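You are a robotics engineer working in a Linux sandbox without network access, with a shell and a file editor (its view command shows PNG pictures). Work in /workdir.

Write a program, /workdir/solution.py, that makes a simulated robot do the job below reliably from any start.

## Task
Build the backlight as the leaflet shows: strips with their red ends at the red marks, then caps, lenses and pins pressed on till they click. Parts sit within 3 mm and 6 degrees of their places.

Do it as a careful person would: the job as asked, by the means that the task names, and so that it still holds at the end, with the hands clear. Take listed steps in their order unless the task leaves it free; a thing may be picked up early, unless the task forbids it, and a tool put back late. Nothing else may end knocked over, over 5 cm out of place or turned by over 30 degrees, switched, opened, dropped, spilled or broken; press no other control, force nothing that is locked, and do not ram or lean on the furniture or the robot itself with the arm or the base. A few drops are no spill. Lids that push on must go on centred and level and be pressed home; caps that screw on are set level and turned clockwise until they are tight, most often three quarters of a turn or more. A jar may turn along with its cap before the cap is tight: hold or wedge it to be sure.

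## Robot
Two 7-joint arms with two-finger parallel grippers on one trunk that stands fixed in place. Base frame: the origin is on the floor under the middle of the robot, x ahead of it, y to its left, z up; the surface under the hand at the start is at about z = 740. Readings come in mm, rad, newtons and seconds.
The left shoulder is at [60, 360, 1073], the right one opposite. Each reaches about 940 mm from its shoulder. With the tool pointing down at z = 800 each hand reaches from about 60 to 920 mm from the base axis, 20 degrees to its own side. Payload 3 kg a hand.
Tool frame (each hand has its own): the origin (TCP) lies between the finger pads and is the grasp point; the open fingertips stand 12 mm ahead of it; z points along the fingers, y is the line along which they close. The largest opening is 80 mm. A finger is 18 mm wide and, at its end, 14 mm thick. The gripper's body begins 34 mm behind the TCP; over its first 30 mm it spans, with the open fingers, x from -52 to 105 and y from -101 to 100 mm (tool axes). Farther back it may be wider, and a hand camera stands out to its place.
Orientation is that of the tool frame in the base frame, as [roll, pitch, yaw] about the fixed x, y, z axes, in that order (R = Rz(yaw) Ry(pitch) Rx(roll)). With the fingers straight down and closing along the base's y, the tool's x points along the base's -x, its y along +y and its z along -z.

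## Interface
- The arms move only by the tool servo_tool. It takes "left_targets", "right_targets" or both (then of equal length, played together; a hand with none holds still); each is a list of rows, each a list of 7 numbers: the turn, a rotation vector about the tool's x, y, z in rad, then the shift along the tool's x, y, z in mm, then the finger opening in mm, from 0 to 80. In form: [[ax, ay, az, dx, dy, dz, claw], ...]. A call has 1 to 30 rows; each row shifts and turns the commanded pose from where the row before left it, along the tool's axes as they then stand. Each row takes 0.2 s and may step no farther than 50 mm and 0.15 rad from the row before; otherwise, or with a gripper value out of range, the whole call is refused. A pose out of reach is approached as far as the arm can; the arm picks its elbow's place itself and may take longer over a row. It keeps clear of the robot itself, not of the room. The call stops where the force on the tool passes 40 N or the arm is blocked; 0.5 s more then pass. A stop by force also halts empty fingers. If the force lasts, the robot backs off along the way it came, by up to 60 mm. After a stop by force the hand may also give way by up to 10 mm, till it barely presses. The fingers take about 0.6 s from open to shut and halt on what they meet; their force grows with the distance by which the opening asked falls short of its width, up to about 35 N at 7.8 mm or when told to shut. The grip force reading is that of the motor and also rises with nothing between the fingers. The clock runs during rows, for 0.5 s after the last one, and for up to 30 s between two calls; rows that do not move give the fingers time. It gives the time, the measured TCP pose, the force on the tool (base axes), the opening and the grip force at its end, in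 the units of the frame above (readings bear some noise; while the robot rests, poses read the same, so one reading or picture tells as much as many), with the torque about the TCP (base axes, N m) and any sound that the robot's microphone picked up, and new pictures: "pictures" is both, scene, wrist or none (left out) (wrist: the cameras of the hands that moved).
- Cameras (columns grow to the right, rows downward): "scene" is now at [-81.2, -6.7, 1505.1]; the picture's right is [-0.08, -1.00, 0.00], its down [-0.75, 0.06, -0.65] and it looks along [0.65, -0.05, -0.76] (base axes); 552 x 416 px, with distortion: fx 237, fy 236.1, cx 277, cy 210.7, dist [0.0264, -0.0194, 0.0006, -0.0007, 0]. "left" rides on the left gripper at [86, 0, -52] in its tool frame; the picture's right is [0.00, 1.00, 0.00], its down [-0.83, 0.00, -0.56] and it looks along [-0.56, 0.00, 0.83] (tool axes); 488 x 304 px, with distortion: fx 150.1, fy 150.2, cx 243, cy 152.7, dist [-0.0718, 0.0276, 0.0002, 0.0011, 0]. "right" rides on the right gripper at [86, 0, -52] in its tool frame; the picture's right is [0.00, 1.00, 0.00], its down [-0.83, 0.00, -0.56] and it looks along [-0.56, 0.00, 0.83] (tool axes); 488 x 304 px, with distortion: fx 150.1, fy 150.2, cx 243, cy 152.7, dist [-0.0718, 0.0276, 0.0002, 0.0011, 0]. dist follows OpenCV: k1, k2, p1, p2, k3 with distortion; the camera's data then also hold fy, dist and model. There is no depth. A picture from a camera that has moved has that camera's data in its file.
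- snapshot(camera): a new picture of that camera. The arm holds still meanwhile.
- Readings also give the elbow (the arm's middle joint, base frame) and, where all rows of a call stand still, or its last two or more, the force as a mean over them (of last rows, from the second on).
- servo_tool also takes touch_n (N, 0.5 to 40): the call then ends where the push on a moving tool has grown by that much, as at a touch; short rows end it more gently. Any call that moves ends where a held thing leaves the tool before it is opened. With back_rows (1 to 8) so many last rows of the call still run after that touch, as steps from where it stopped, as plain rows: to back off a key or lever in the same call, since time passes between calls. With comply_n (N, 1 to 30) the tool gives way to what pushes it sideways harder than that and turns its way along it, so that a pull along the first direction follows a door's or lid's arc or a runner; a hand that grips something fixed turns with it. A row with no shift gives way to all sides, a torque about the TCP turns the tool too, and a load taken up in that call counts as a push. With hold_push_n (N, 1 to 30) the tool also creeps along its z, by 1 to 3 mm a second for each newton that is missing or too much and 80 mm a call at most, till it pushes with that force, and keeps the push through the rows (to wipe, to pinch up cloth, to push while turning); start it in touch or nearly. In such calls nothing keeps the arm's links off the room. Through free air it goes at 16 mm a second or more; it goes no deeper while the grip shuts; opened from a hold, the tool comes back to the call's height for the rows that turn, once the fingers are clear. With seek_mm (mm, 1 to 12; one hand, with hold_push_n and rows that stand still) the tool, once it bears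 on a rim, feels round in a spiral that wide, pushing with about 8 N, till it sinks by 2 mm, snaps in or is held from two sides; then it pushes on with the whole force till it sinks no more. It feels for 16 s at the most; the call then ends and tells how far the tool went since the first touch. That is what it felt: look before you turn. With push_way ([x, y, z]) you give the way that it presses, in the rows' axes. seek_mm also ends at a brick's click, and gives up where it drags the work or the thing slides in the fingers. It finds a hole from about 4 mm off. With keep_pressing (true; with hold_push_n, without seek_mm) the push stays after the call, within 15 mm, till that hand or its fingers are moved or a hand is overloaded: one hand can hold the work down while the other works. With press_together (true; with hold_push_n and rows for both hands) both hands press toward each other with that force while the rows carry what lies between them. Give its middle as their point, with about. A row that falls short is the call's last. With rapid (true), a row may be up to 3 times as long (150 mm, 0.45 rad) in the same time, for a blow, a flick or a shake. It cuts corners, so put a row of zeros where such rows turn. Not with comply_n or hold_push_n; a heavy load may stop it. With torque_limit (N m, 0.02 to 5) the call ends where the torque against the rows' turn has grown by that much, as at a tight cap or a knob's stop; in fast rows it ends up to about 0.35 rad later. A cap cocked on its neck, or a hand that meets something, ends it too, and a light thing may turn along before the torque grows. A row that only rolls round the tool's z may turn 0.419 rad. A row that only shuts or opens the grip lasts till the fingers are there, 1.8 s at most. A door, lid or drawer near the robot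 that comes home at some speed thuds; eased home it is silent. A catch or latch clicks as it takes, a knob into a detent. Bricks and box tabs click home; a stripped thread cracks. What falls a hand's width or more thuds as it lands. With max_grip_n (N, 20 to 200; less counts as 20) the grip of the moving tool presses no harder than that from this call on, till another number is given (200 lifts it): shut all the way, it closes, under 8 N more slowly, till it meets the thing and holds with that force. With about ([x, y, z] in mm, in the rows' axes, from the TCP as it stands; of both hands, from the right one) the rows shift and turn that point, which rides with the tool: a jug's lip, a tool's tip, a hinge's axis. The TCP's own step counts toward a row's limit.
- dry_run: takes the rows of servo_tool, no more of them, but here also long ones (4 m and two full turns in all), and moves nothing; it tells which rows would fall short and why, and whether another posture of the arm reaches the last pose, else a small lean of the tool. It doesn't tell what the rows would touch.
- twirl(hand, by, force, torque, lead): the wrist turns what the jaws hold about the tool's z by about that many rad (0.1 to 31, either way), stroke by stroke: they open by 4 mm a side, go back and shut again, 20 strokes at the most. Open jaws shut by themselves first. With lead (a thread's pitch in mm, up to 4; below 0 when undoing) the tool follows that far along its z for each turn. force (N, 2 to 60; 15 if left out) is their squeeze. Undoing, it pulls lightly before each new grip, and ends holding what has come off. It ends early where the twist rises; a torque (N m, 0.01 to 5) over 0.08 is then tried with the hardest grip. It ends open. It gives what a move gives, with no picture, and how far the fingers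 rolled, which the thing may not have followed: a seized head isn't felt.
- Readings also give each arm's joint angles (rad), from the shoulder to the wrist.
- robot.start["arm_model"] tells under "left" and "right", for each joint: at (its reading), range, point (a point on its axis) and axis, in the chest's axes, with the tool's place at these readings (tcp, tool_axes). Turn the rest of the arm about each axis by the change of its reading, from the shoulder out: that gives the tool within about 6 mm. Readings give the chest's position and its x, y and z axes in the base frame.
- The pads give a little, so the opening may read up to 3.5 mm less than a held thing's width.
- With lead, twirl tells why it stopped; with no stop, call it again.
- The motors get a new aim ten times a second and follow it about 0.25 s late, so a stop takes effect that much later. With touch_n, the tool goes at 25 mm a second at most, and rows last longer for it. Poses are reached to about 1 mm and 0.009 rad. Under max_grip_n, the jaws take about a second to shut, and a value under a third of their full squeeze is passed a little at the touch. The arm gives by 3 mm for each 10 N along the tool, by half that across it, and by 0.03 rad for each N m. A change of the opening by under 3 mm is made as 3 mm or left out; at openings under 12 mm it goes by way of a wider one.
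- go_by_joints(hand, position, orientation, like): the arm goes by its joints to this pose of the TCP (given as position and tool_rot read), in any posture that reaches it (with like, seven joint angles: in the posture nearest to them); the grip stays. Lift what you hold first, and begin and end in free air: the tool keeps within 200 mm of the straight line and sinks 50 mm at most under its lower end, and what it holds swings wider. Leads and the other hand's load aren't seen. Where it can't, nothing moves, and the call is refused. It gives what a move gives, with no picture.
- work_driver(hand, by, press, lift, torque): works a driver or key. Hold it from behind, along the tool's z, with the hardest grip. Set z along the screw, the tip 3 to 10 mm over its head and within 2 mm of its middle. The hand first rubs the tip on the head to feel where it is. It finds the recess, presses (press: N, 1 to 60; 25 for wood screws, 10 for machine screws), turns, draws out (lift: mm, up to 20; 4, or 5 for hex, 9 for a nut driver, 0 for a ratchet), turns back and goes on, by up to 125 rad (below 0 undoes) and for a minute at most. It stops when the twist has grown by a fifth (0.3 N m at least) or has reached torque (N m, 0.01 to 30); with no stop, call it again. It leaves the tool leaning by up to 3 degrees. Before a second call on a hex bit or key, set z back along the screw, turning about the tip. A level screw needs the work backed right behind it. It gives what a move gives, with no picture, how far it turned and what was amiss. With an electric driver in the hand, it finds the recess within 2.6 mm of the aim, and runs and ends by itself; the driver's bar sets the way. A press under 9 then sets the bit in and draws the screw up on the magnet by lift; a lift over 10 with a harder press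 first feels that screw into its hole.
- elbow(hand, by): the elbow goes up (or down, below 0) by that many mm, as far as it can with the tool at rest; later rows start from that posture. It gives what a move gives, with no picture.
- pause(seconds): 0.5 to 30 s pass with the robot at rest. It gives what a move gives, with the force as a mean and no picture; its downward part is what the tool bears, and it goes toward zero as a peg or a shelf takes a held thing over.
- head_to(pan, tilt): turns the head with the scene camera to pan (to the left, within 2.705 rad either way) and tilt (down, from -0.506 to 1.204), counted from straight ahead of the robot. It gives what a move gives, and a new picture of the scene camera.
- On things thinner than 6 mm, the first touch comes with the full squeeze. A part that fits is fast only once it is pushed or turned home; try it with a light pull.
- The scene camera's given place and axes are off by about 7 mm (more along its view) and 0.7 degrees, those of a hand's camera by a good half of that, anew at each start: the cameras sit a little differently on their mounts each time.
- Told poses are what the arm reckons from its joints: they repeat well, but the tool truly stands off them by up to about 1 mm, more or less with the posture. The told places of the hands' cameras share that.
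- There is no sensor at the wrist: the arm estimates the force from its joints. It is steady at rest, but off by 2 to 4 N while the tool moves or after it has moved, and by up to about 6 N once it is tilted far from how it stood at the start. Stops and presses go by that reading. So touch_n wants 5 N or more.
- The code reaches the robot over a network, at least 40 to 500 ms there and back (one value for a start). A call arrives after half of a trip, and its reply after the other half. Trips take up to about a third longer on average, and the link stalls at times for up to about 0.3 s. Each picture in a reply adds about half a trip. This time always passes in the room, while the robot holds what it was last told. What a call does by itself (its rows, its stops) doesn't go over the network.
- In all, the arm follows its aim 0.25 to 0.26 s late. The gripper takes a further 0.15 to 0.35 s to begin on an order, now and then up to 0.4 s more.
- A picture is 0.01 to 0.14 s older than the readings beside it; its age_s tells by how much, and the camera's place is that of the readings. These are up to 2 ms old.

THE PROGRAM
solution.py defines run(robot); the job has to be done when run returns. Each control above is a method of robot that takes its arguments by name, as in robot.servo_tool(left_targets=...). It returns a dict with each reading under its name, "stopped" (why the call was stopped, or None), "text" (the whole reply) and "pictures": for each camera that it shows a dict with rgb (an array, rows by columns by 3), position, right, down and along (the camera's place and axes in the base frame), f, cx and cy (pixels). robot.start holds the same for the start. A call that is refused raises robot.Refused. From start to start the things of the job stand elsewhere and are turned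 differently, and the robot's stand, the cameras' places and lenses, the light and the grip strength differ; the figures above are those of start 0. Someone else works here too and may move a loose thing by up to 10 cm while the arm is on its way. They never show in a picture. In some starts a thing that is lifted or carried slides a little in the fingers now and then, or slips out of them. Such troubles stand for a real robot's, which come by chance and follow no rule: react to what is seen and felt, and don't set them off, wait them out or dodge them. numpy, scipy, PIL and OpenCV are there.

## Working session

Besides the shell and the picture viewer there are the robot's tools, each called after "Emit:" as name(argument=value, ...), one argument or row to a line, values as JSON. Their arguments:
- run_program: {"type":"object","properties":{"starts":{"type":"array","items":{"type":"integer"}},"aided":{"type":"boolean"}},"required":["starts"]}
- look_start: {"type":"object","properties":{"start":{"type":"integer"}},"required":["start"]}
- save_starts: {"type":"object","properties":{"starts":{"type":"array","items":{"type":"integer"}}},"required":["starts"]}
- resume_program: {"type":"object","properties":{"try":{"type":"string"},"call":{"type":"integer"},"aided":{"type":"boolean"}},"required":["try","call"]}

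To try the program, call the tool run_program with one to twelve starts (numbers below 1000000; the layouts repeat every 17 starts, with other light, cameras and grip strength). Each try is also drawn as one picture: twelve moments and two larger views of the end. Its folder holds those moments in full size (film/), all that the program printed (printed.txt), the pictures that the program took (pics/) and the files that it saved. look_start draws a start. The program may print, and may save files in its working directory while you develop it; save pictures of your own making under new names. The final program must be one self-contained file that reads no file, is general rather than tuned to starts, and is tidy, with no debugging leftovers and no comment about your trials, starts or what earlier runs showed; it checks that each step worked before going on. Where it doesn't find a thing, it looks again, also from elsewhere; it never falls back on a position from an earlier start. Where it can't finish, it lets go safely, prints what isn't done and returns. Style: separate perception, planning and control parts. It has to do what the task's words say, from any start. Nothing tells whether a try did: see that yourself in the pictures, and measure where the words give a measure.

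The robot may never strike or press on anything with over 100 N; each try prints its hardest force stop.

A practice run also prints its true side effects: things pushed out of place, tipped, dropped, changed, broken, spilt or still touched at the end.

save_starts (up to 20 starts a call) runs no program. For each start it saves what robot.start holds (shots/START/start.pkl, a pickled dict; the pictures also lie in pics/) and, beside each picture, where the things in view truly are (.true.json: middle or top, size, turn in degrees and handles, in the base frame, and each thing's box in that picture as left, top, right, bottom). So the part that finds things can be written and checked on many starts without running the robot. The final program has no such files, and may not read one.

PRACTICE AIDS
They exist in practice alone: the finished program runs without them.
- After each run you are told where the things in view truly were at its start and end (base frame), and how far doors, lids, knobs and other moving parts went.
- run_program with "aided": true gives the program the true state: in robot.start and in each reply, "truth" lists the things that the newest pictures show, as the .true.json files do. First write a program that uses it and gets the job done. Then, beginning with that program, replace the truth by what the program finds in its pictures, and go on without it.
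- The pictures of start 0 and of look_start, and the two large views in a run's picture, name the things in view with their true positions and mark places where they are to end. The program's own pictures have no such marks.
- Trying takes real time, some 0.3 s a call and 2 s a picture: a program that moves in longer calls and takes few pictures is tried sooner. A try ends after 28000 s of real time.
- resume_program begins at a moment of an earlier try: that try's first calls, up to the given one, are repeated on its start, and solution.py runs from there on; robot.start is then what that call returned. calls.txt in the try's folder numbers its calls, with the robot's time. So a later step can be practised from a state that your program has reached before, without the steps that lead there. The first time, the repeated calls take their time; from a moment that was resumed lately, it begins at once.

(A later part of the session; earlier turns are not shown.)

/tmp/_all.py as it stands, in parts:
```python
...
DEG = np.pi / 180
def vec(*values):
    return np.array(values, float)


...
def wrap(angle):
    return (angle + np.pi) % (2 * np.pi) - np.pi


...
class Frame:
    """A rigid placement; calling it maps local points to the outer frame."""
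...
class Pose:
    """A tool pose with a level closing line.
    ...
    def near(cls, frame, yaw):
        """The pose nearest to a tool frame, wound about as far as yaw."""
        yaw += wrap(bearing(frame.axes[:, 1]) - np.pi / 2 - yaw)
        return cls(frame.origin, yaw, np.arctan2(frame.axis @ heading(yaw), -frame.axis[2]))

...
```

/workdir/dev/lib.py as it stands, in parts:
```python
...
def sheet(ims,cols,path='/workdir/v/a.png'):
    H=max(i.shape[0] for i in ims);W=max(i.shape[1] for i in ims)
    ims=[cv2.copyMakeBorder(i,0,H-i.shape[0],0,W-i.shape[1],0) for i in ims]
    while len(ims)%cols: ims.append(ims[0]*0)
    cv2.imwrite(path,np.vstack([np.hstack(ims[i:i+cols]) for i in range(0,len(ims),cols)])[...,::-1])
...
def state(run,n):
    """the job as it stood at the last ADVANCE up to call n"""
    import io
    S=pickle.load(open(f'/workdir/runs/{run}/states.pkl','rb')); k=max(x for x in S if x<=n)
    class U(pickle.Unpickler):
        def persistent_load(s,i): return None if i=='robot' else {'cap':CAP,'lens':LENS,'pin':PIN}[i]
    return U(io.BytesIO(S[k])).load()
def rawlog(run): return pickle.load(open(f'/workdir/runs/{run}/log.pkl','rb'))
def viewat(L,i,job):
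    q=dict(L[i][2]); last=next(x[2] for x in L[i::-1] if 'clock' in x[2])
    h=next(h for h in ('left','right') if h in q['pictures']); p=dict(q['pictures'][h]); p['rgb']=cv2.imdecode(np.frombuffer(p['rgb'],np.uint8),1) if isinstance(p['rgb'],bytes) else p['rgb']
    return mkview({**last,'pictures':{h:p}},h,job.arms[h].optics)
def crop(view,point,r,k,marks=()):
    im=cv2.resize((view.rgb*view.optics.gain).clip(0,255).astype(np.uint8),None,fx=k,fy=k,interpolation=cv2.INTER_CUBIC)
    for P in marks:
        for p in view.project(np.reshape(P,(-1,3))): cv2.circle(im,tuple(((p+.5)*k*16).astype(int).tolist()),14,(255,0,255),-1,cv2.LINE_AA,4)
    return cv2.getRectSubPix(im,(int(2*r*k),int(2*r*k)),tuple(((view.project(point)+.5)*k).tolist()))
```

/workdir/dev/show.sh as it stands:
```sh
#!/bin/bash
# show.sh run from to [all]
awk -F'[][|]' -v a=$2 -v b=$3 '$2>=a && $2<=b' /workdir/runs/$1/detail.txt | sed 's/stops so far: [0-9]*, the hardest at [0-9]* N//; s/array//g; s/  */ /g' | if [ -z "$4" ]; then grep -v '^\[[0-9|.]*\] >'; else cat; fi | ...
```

View /workdir/runs/017_start38/film.png

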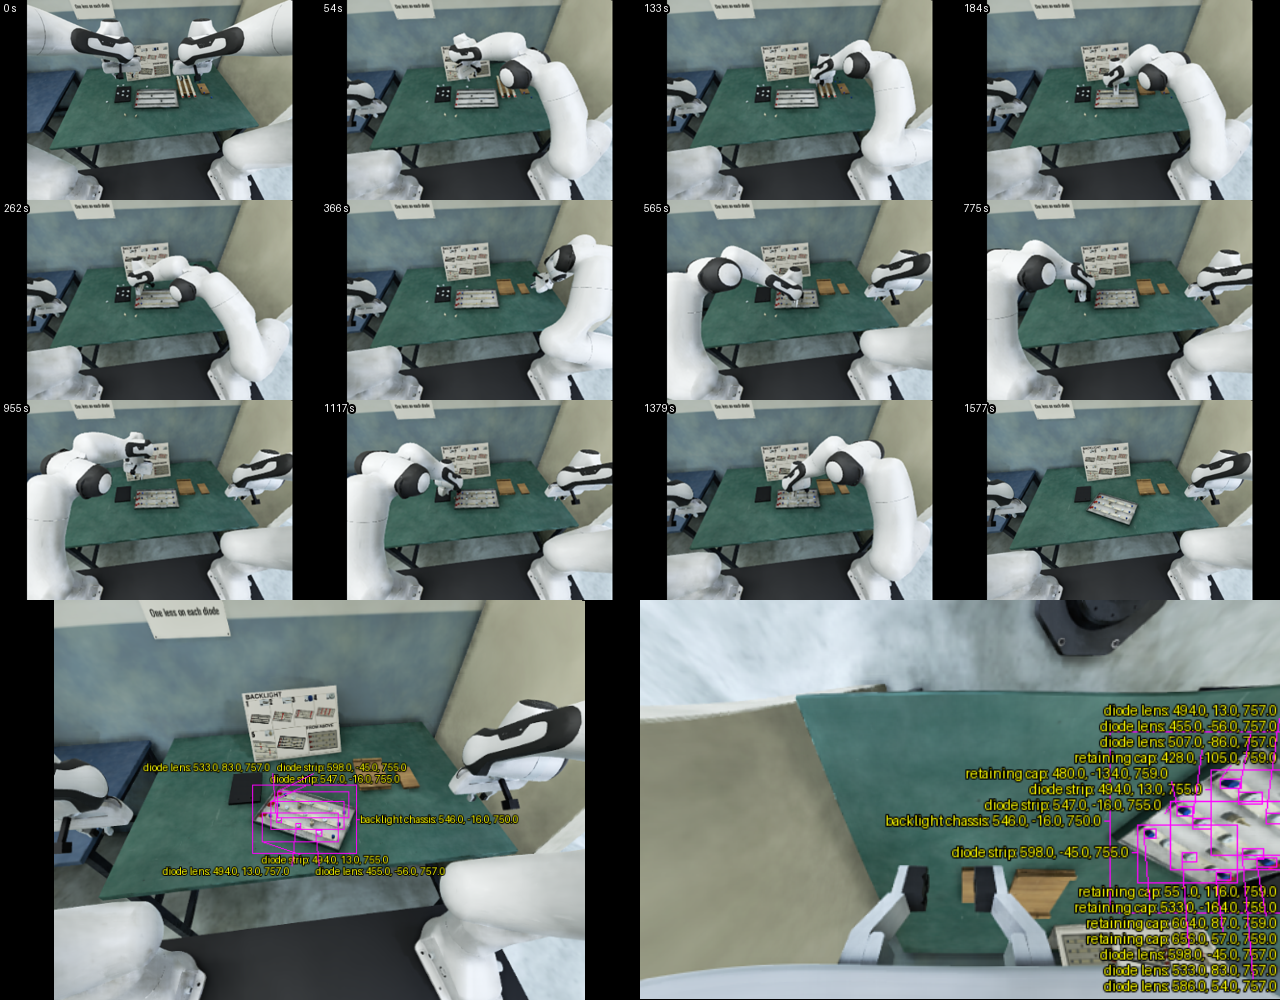

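```bash
cd /workdir && cat > /tmp/chmove.py <<'E'
import sys; sys.path.insert(0,'/workdir/dev')
from lib import *
import os
for run in sorted(glob.glob('/workdir/runs/'+sys.argv[1]+'*')):
    run=os.path.basename(run); L=rawlog(run); last=None; print(run)
    for i,(n,k,q) in enumerate(L):
        ch=[(*t['centre'][:2],t['yaw']) for t in q.get('truth') or [] if 'chassis' in t['name']]
        if ch:
            c=np.array(ch[0])
            if last is not None and (np.linalg.norm(c[:2]-last[:2])>3.5 or abs(wrap((c[2]-last[2])*DEG))>2.5*DEG):
                side='left' if 'left_targets' in k else 'right'
                print('   ',i,side,last,'->',c,'from',L[i-1][2].get(side+'_position'),'to',q.get(side+'_position'),'op',L[i-1][2].get(side+'_opening'),q.get(side+'_opening'),q.get('heard'))
            last=c
E
python3 /tmp/chmove.py 017; python3 - <<'E'
import sys; sys.path.insert(0,'/workdir/dev')
from lib import *
L=rawlog('017_start38')
def path(i,side):
    q=L[i-1][2]; f=Frame(q[side+'_position'],Rotation.from_euler('xyz',q[side+'_tool_rot']).as_matrix())
    for r in L[i][1][side+'_targets']:
        f=f@Frame(r[3:6],Rotation.from_rotvec(r[:3]).as_matrix()); print(_all.Pose.near(f,0).position,round(_all.Pose.near(f,0).yaw/DEG),round(_all.Pose.near(f,0).lean/DEG),r[6])
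path(581,'right'); print(L[581][2]['text'][:600])
E
```

```text
017_start35
017_start37
017_start38
    478 left [639. -56. -95.] -> [634. -72. -95.] from [671.6, 125.9, 758.4] to [671.6, 126.4, 758.4] op 38.9 14.4 None
    553 left [634. -72. -95.] -> [641. -66. -95.] from [610.0, -94.0, 770.1] to [602.7, -54.2, 765.3] op 0.0 0.0 None
    581 right [641. -66. -95.] -> [ 546.  -16. -119.] from [617.4, -69.9, 759.6] to [437.3, 42.4, 784.5] op 11.3 11.3 None
017_start39
017_start40
017_start41
017_start43
017_start45
    743 left [ 637. -155.  174.] -> [ 645. -152.  176.] from [482.8, -221.9, 768.1] to [521.5, -227.7, 755.5] op 0.0 0.0 None
    755 left [ 645. -152.  176.] -> [ 665. -138. -178.] from [479.8, -224.4, 770.5] to [507.6, -227.7, 770.4] op 0.0 0.0 None
    765 right [ 665. -138. -178.] -> [ 669. -138. -178.] from [507.1, -226.6, 758.4] to [507.0, -226.2, 758.2] op 27.2 16.8 None
    767 right [ 670. -139. -178.] -> [ 522.  252. -120.] from [507.3, -226.2, 758.1] to [507.9, 70.8, 782.0] op 16.6 16.0 None
    770 right [ 522.  251. -120.] -> [682. -98. 105.] from [507.8, 69.4, 784.4] to [559.6, 39.4, 776.3] op 16.0 16.0 None
017_start47
017_start48
017_start49
017_start50Traceback (most recent call last):
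  File "<stdin>", line 8, in <module>
  File "<stdin>", line 7, in path
NameError: name '_all' is not defined. Did you mean: 'all'?
```

```bash
cd /workdir && cat >> dev/lib.py <<'E'

def path(L,i,side):
    q=L[i-1][2]; f=Frame(q[side+'_position'],Rotation.from_euler('xyz',q[side+'_tool_rot']).as_matrix())
    for r in L[i][1][side+'_targets']:
        f=f@Frame(r[3:6],Rotation.from_rotvec(r[:3]).as_matrix()); p=Pose.near(f,0); print(p.position,round(p.yaw/DEG),round(p.lean/DEG),r[6])
E
python3 - <<'E'
import sys; sys.path.insert(0,'/workdir/dev')
from lib import *
L=rawlog('017_start38')
path(L,581,'right'); print(L[581][2]['text'][:900])
job=state('017_start38',579)
ims=[crop(viewat(L,i,job),vec(617,-70,751),50,4) for i in (548,556,557,576,577,578)]
sheet(ims,3)
E
W=200 dev/show.sh 017_start45 684 780 | grep -v 'ADVANCE'
```

```text
[617.47 -69.98 801.6 ] 171 0 0.0
[587.43 -51.3  801.75] 165 -3 0.0
[557.39 -32.61 801.91] 159 -7 0.0
[527.35 -13.93 802.07] 153 -11 0.0
[497.3    4.75 802.23] 147 -14 0.0
[467.26  23.44 802.39] 141 -18 0.0
[437.22  42.12 802.55] 135 -22 0.0
[437.19  42.15 785.95] 135 -22 0.0
[437.19  42.15 785.95] 135 -22 0.0
[437.19  42.15 785.95] 135 -22 0.0
[437.19  42.15 785.95] 135 -22 0.0
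clock: 1404.7
left_position: [380.8, 519.7, 960.2]
left_tool_rot: [-3.136, 0.002, 3.142]
left_contact_force: [-1.2, -0.2, 1.6]
left_mean force: [-1.37, -0.27, 1.15]
left_moment: [-0.07, 0.0, -0.34]
left_opening: 30.0
left_grasp_force: 0.2
left_joint angles: [-0.03, -0.447, -0.473, 2.801, -0.281, 0.763, -0.257]
left_elbow: [-10.9, 395.0, 1390.0]
right_position: [437.3, 42.4, 784.5]
right_tool_rot: [-3.14, -0.389, -0.78]
right_contact_force: [-0.9, -0.4, 1.7]
right_mean force: [-0.68, -0.46, 1.6]
right_moment: [-0.15, 0.0, 0.07]
right_opening: 11.3
right_grasp_force: 38.0
right_joint angles: [1.11, 0.557, -0.23, 2.135, -0.508, 0.569, -1.005]
right_elbow: [181.0, -158.0, 1299.1]
right joints allow a turn about the tool's z of: [4.014, -2.967]
chest position: [0.2, 0.0, 1073.0]
chest axes: [[1.0, 0.0, 0.0], [0.0, 1.0, 0.0], [0.0, 0.0, 1.0]]
head pan, tilt: [-0.108, 0.827]
[684|1661.2] SURVEY 740.2 {'cha': (636, -156, 174), 'lea': (880, -136, -2), 'hol': (734, 204, 10), 'boa': (668, -506, 0), 'rac': (664, -364, 3)} strips 0 {'cap': 0, 'lens': 0, 'pin': 3} pin[ 473.3 -22
[689|1688.6] examine 2 pin[491. 162.7 746.6] t90 y-54 q0.95 q [0.96, 0.94] T cap d[ 19. -244.7 12.4] t0 y76.0
[689|1688.6] INSPECT left pin[491. 162.7 746.6] t90 y-54 q0.95 T cap d[ 19. -244.7 12.4] t0 y76.0
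[690|1693.7] examine 3 pin[490.9 162.7 746.6] t90 y-54 q0.94 q [0.96, 0.94, 0.93] T cap d[ 19.1 -244.7 12.4] t0 y76.0
[691|1696.9] lower left (496,155,756.2 y-54 l-50) over 0.4 xy [0. 0.] yaw 0.01 F [-0.8 -1.8 0.5] CLICK
[692|1698.3] grip 11.2 [-1.8 0. 13.3] put lean 40
[697|1710.5] lower left (671,178,767.7 y-90 l40) over -1.0 xy [-0.2 -0.6] yaw -0.01 F [0.4 0.1 1.5] 
[699|1713.1] SET DOWN
[701|1717.6] INSPECT left pin[670.4 167.6 756.2] t0 y0 q0.97 T lens d[ -26.4 -263.6 0.8] t0 y-145.0
[703|1722.5] examine 2 pin[670.4 167.4 756.5] t0 y0 q0.95 q [0.97, 0.93] T lens d[ -26.4 -263.4 0.5] t0 y-145.0
[704|1725.0] lower left (670,167,766.0 y-90 l0) over 0.6 xy [0.2 0.1] yaw -0.22 F [-0.8 0. 1.2] 
[705|1726.4] grip 11.2 [-0.2 0. 10.1] seating
[707|1730.7] chassis (([ 636.5, -155. , 739.5]), 174.08)
[709|1734.2] lower left (600,-121,764.5 y-90 l0) over 6.8 xy [0.4 0.7] yaw 0.3 F [-1.2 -0.6 1.1] touch 
[712|1736.5] PRESS 14 4/1@6.8 7/0@6.4 11/2@6.0 xy [0.3 0.5] op 11.2
[716|1739.7] PRESS 21 14/4@5.7 16/3@5.4 19/4@4.4 22/4@4.2 xy [0.3 0.5] op 11.2
[719|1743.8] FROM ABOVE
[722|1748.3] lower left (600,-121,770.5 y-90 l0) over 4.3 xy [-0. -0.1] yaw 0.0 F [ 1.1 -0.3 1.4] touch 
[731|1755.4] PRESS 45 4/1@4.2 8/2@4.1 12/4@4.1 15/2@4.0 19/4@4.0 22/4@3.9 25/5@3.6 27/6@3.3 25/4@0.6! xy [ 0.2 -0.1] op 8.6
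[733|1758.2] SEATED 19
[736|1766.5] INSPECT right gone T lens d[-24.4 138.4 -7.7] t0 y-163.0
[738|1776.2] examine 2 pin[ 468.5 -221.2 750.4] t90 y86 q0.70 q [0.66, 0.75] T cap d[28.5 21.2 8.6] t0 y-64.0
[738|1776.2] INSPECT right pin[ 468.5 -221.2 750.4] t90 y86 q0.70 T cap d[28.5 21.2 8.6] t0 y-64.0
[742|1796.7] lower left (482,-223,768.9 y-96 l0) over -0.8 xy [0.3 0.8] yaw 0.03 F [1.1 0.2 1.6] touch CLICK
[744|1801.1] DRAG (482,-223,768.9 y-96 l0) (522,-227,768.9 y-96 l0)
[751|1820.6] examine 2 pin[ 479.8 -224.2 750.2] t90 y64 q0.72 q [0.69, 0.74] T cap d[26.2 22.2 8.8] t0 y-62.0
[751|1820.6] INSPECT right pin[ 479.8 -224.2 750.2] t90 y64 q0.72 T cap d[26.2 22.2 8.8] t0 y-62.0
[754|1839.0] lower left (480,-224,768.7 y-96 l0) over 1.8 xy [ 0. -0.2] yaw 0.15 F [ 0.3 -0.8 1.9] touch CLICK
[756|1842.9] DRAG (480,-224,768.7 y-96 l0) (508,-227,768.7 y-96 l0)
[762|1863.0] examine 2 pin[ 507.3 -226.9 750.4] t90 y70 q0.64 q [0.63, 0.66] T cap d[23.7 24.9 8.6] t0 y-56.0
[762|1863.0] INSPECT right pin[ 507.3 -226.9 750.4] t90 y70 q0.64 T cap d[23.7 24.9 8.6] t0 y-56.0
[763|1870.2] examine 3 pin[ 507.3 -226.8 750.3] t90 y69 q0.64 q [0.63, 0.65, 0.0] T cap d[23.7 24.8 8.7] t0 y-56.0
[764|1873.9] lower right (507,-227,758.3 y84 l0) over 0.1 xy [-0.2 0.2] yaw -0.41 F [1.3 1.5 1.2] 
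[765|1879.7] grip 16.8 [0.2 0. 8.1] put lean 0
[772|1897.1] lower right (560,40,754.8 y15 l0) over 3.4 xy [0.3 0.2] yaw -0.41 F [-0.3 0.3 0.6] touch 
[774|1899.9] SET DOWN
[776|1903.8] INSPECT right gone T cap d[ 31. -22. 12.3] t0 y-133.0
[780|1913.2] !! Not done: pin at (-40, 30)
[780|1913.2] !! clock cap
```

View /workdir/v/a.png

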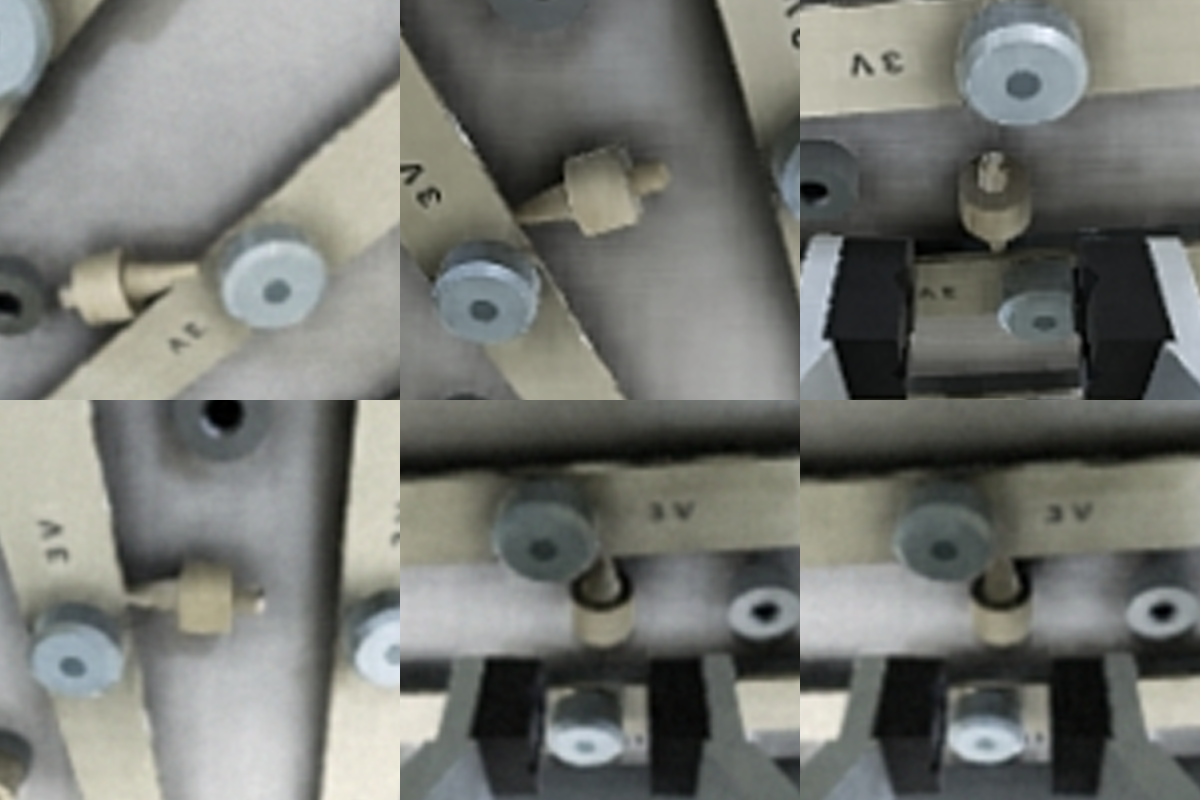

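```bash
cd /workdir && W=260 dev/show.sh 017_start37 298 535 | grep -v 'ADVANCE' | sed "s/'lea'.*strips/strips/" | head -70
```

```text
[300|622.1] SEATED 16
[301|624.5] INSPECT left lens[671.1 275.6 744.8] t180 y0 q0.95 T lens d[ 0.9 0.4 -0.8] t180 y-15.0
[302|629.5] examine 2 lens[671.2 275.6 744.5] t180 y0 q0.87 q [0.95, 0.8] T lens d[ 0.8 0.4 -0.5] t180 y-15.0
[303|632.4] lower left (671,283,756.6 y-90 l30) over 0.2 xy [-0.2 0.1] yaw 0.03 F [ 3. 1.1 -0.7] CLICK
[304|633.8] grip 15.4 [ 0. 0. 14.2] put lean -50
[307|640.3] !! Trying again: the left hand lost its load.
[321|671.4] SURVEY 740.7 {'cha': (609, 87, -88), strips 0 {'cap': 0, 'lens': 1, 'pin': 4} pin[ 583.5 -226.6 765.2] t90 y74 q0.57 pin[ 749.3 -240.3 766. ] t75 y98 q0.69
[323|693.5] INSPECT left lens[691.2 460.7 744.8] t180 y0 q0.96 T lens d[-0.2 0.3 -0.8] t180 y90.0
[325|698.8] !! Trying again: a lens is not where it was.
[336|725.5] SURVEY 740.7 {'cha': (609, 87, -88), strips 0 {'cap': 0, 'lens': 1, 'pin': 6} pin[ 586.1 -227.6 765.2] t90 y83 q0.61 pin[ 490.9 -338.3 759.2] t90 y89 q0.63 
[338|754.4] INSPECT left lens[751.4 466.4 744.8] t180 y0 q0.96 T lens d[-0.4 0.6 -0.8] t180 y90.0
[339|758.3] examine 2 lens[751.4 466.5 744.4] t180 y0 q0.86 q [0.96, 0.77] T lens d[-0.4 0.5 -0.4] t180 y90.0
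[340|760.7] lower left (749,471,756.8 y-60 l35) over 0.1 xy [0.4 0.1] yaw 0.1 F [ 3.8 -0.3 -0.9] CLICK
[341|762.1] grip 15.7 [ 3.2 0. 13. ] put lean -50
[344|770.3] lower left (723,548,756.0 y-75 l-50) over -0.1 xy [0.2 0.5] yaw -0.25 F [2.6 1.4 3.1] CLICK
[346|772.9] SET DOWN
[348|778.5] examine 2 lens[718.3 558.7 749.4] t90 y102 q0.94 q [0.96, 0.92] T lens d[ 0.7 0.3 -0.4] t90 y14.0
[348|778.5] INSPECT left lens[718.3 558.7 749.4] t90 y102 q0.94 T lens d[ 0.7 0.3 -0.4] t90 y14.0
[349|781.5] !! Trying again: a lens is not where it was.
[360|808.7] SURVEY 740.7 {'cha': (609, 87, -88), strips 0 {'cap': 0, 'lens': 2, 'pin': 5} pin[ 492.4 -332.3 759.2] t90 y89 q0.62 pin[ 612.8 -300.3 759.2] t90 y171 q0.65
[363|838.7] examine 2 lens[718.3 558.9 749.4] t90 y103 q0.94 q [0.95, 0.93] T lens d[ 0.7 0.1 -0.4] t90 y14.0
[363|838.7] INSPECT left lens[718.3 558.9 749.4] t90 y103 q0.94 T lens d[ 0.7 0.1 -0.4] t90 y14.0
[364|841.9] !! Trying again: a lens is not where it was.
[375|870.6] SURVEY 740.7 {'cha': (609, 87, -88), strips 0 {'cap': 0, 'lens': 2, 'pin': 2} lens[1047.5 470.3 749.7] t90 y-104 q0.66
[378|896.6] examine 2 pin[456.3 217.3 747. ] t90 y11 q0.90 q [0.91, 0.89] T cap d[ 88.7 -14.3 12. ] t0 y60.0
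[378|896.6] INSPECT left pin[456.3 217.3 747. ] t90 y11 q0.90 T cap d[ 88.7 -14.3 12. ] t0 y60.0
[380|903.8] examine 2 pin[461.3 336.5 747. ] t90 y156 q0.92 q [0.9, 0.94] T cap d[ 83.7 -133.5 12. ] t0 y60.0
[380|903.8] INSPECT left pin[461.3 336.5 747. ] t90 y156 q0.92 T cap d[ 83.7 -133.5 12. ] t0 y60.0
[382|910.9] examine 2 lens[718.3 558.6 749.3] t90 y106 q0.93 q [0.94, 0.92] T lens d[ 0.7 0.4 -0.3] t90 y14.0
[382|910.9] INSPECT left lens[718.3 558.6 749.3] t90 y106 q0.93 T lens d[ 0.7 0.4 -0.3] t90 y14.0
[383|914.2] examine 3 lens[718.8 558.8 749.4] t90 y105 q0.74 q [0.94, 0.93, 0.36] T lens d[ 0.2 0.2 -0.4] t90 y14.0
[384|917.7] lower left (717,565,756.7 y-74 l35) over 0.1 xy [-0. -0.5] yaw 0.05 F [ 3.7 -0.1 -0.4] CLICK
[385|919.1] grip 16.3 [-1.1 0. 9.8] put lean -50
[388|927.6] lower left (722,553,755.8 y-75 l-50) over -0.7 xy [-0.4 -0.4] yaw -0.22 F [2.4 1.2 0.9] CLICK
[390|930.7] SET DOWN
[390|930.7] !! Trying again: the left arm finds no way.
[404|961.1] SURVEY 740.7 {'cha': (609, 87, -88), strips 0 {'cap': 0, 'lens': 3, 'pin': 4} pin[ 491.2 -335.3 759.2] t90 y78 q0.65 lens[1047.5 470.3 749.7] t90 y-104 q0.6
[405|983.0] INSPECT right gone T cap d[-32.1 194.9 -9.6] t0 y60.0
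[406|987.2] !! Trying again: the left arm finds no way.
[415|1010.6] SURVEY 740.7 {'cha': (609, 87, -88), strips 0 {'cap': 0, 'lens': 2, 'pin': 4} pin[ 585.2 -224.5 765.2] t90 y80 q0.55 lens[1051.4 472.3 749.7] t90 y-106 q0.
[416|1029.9] INSPECT right gone T cap d[ 64.4 283.4 -0.2] t0 y60.0
[418|1036.3] INSPECT left lens[719.5 561.5 744.8] t0 y0 q0.98 T lens d[ 0.5 0.5 -0.8] t0 y-59.0
[420|1040.7] examine 2 lens[719.4 561.5 744.7] t0 y0 q0.97 q [0.99, 0.94] T lens d[ 0.6 0.5 -0.7] t0 y-59.0
[421|1043.2] lower left (719,562,754.2 y-60 l0) over -0.5 xy [0.8 0.2] yaw 0.09 F [ 2.1 -0.1 -1.2] CLICK
[422|1044.6] grip 16.8 [0.2 0. 9. ] seating
[423|1049.3] chassis (([608.4, 87.2, 741.1]), -87.75)
[424|1051.5] lower left (605,167,767.2 y60 l0) over 1.2 xy [ 1.2 -0.2] yaw -0.32 F [1.7 0.4 0.6] touch 
[431|1056.9] PRESS 27 5/1@1.1 9/2@1.1 14/4@1.1 18/2@1.0 22/4@0.9 26/3@0.7 30/5@0.5 xy [ 1.3 -0.2] op 16.8
[434|1061.0] FROM ABOVE
[436|1064.4] lower left (607,167,774.3 y60 l0) over -0.1 xy [ 0.2 -0.1] yaw -0.0 F [3.3 0.3 1. ] 
[446|1072.0] PRESS 45 4/3@-0.2 8/1@-0.3 12/2@-0.4 17/0@-0.5 22/2@-0.5 26/4@-0.7 28/3@-0.8 32/3@-0.8 36/2@-0.9 2/3@-1.4!# xy [ 1.3 -0.7] op 9.0
[448|1074.4] SEATED 17
[448|1074.4] !! Trying again: the left arm finds no way.
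[459|1100.5] SURVEY 740.7 {'cha': (610, 87, -88), strips 0 {'cap': 0, 'lens': 0, 'pin': 3} pin[ 584.7 -230.2 765.2] t90 y80 q0.63
[459|1100.5] !! Trying again: no loose lens is in sight.
[469|1139.4] SURVEY 740.7 {'cha': (610, 87, -88), strips 0 {'cap': 0, 'lens': 1, 'pin': 5} pin[ 587.6 -199.3 766.2] t110 y-92 q0.54 pin[ 586.9 -132.8 766.3] t120 y-95 q
[470|1164.5] INSPECT right gone T cap d[-31.9 82.8 -7.3] t0 y60.0
[471|1166.9] INSPECT right gone T cap d[-32.6 149.3 -7.2] t0 y60.0
[472|1170.8] INSPECT right gone T cap d[-83.1 170.3 -6.2] t0 y50.0
[473|1175.6] !! Trying again: the left arm finds no way.
[483|1200.1] SURVEY 740.7 {'cha': (610, 87, -88), strips 0 {'cap': 0, 'lens': 1, 'pin': 6} pin[ 618.4 -300.9 759.2] t90 y166 q0.68 pin[ 492. -321.8 759.2] t90 y86 q0.60
[486|1228.7] INSPECT right gone T cap d[-19.8 178.8 -6.2] t0 y60.0
[487|1231.0] INSPECT right gone T cap d[ -3.4 252.9 -0.2] t0 y107.0
[488|1235.3] !! Trying again: the left arm finds no way.
[498|1260.2] SURVEY 740.7 {'cha': (610, 87, -88), strips 0 {'cap': 0, 'lens': 0, 'pin': 4} pin[ 586.4 -230.4 765.2] t90 y77 q0.54
[498|1260.2] !! Trying again: no loose lens is in sight.
[509|1303.7] SURVEY 740.7 {'cha': (610, 87, -88), strips 0 {'cap': 0, 'lens': 0, 'pin': 3}
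[509|1303.7] !! Trying again: no loose lens is in sight.
[519|1345.7] SURVEY 740.7 {'cha': (610, 87, -88), strips 0 {'cap': 0, 'lens': 0, 'pin': 6} pin[ 585.7 -220.8 766.3] t130 y-95 q0.54 pin[ 762.5 -111.6 752.2] t90 y-84 q0
[520|1367.8] INSPECT right gone T cap d[-87.5 66.6 6.8] t0 y50.0
```

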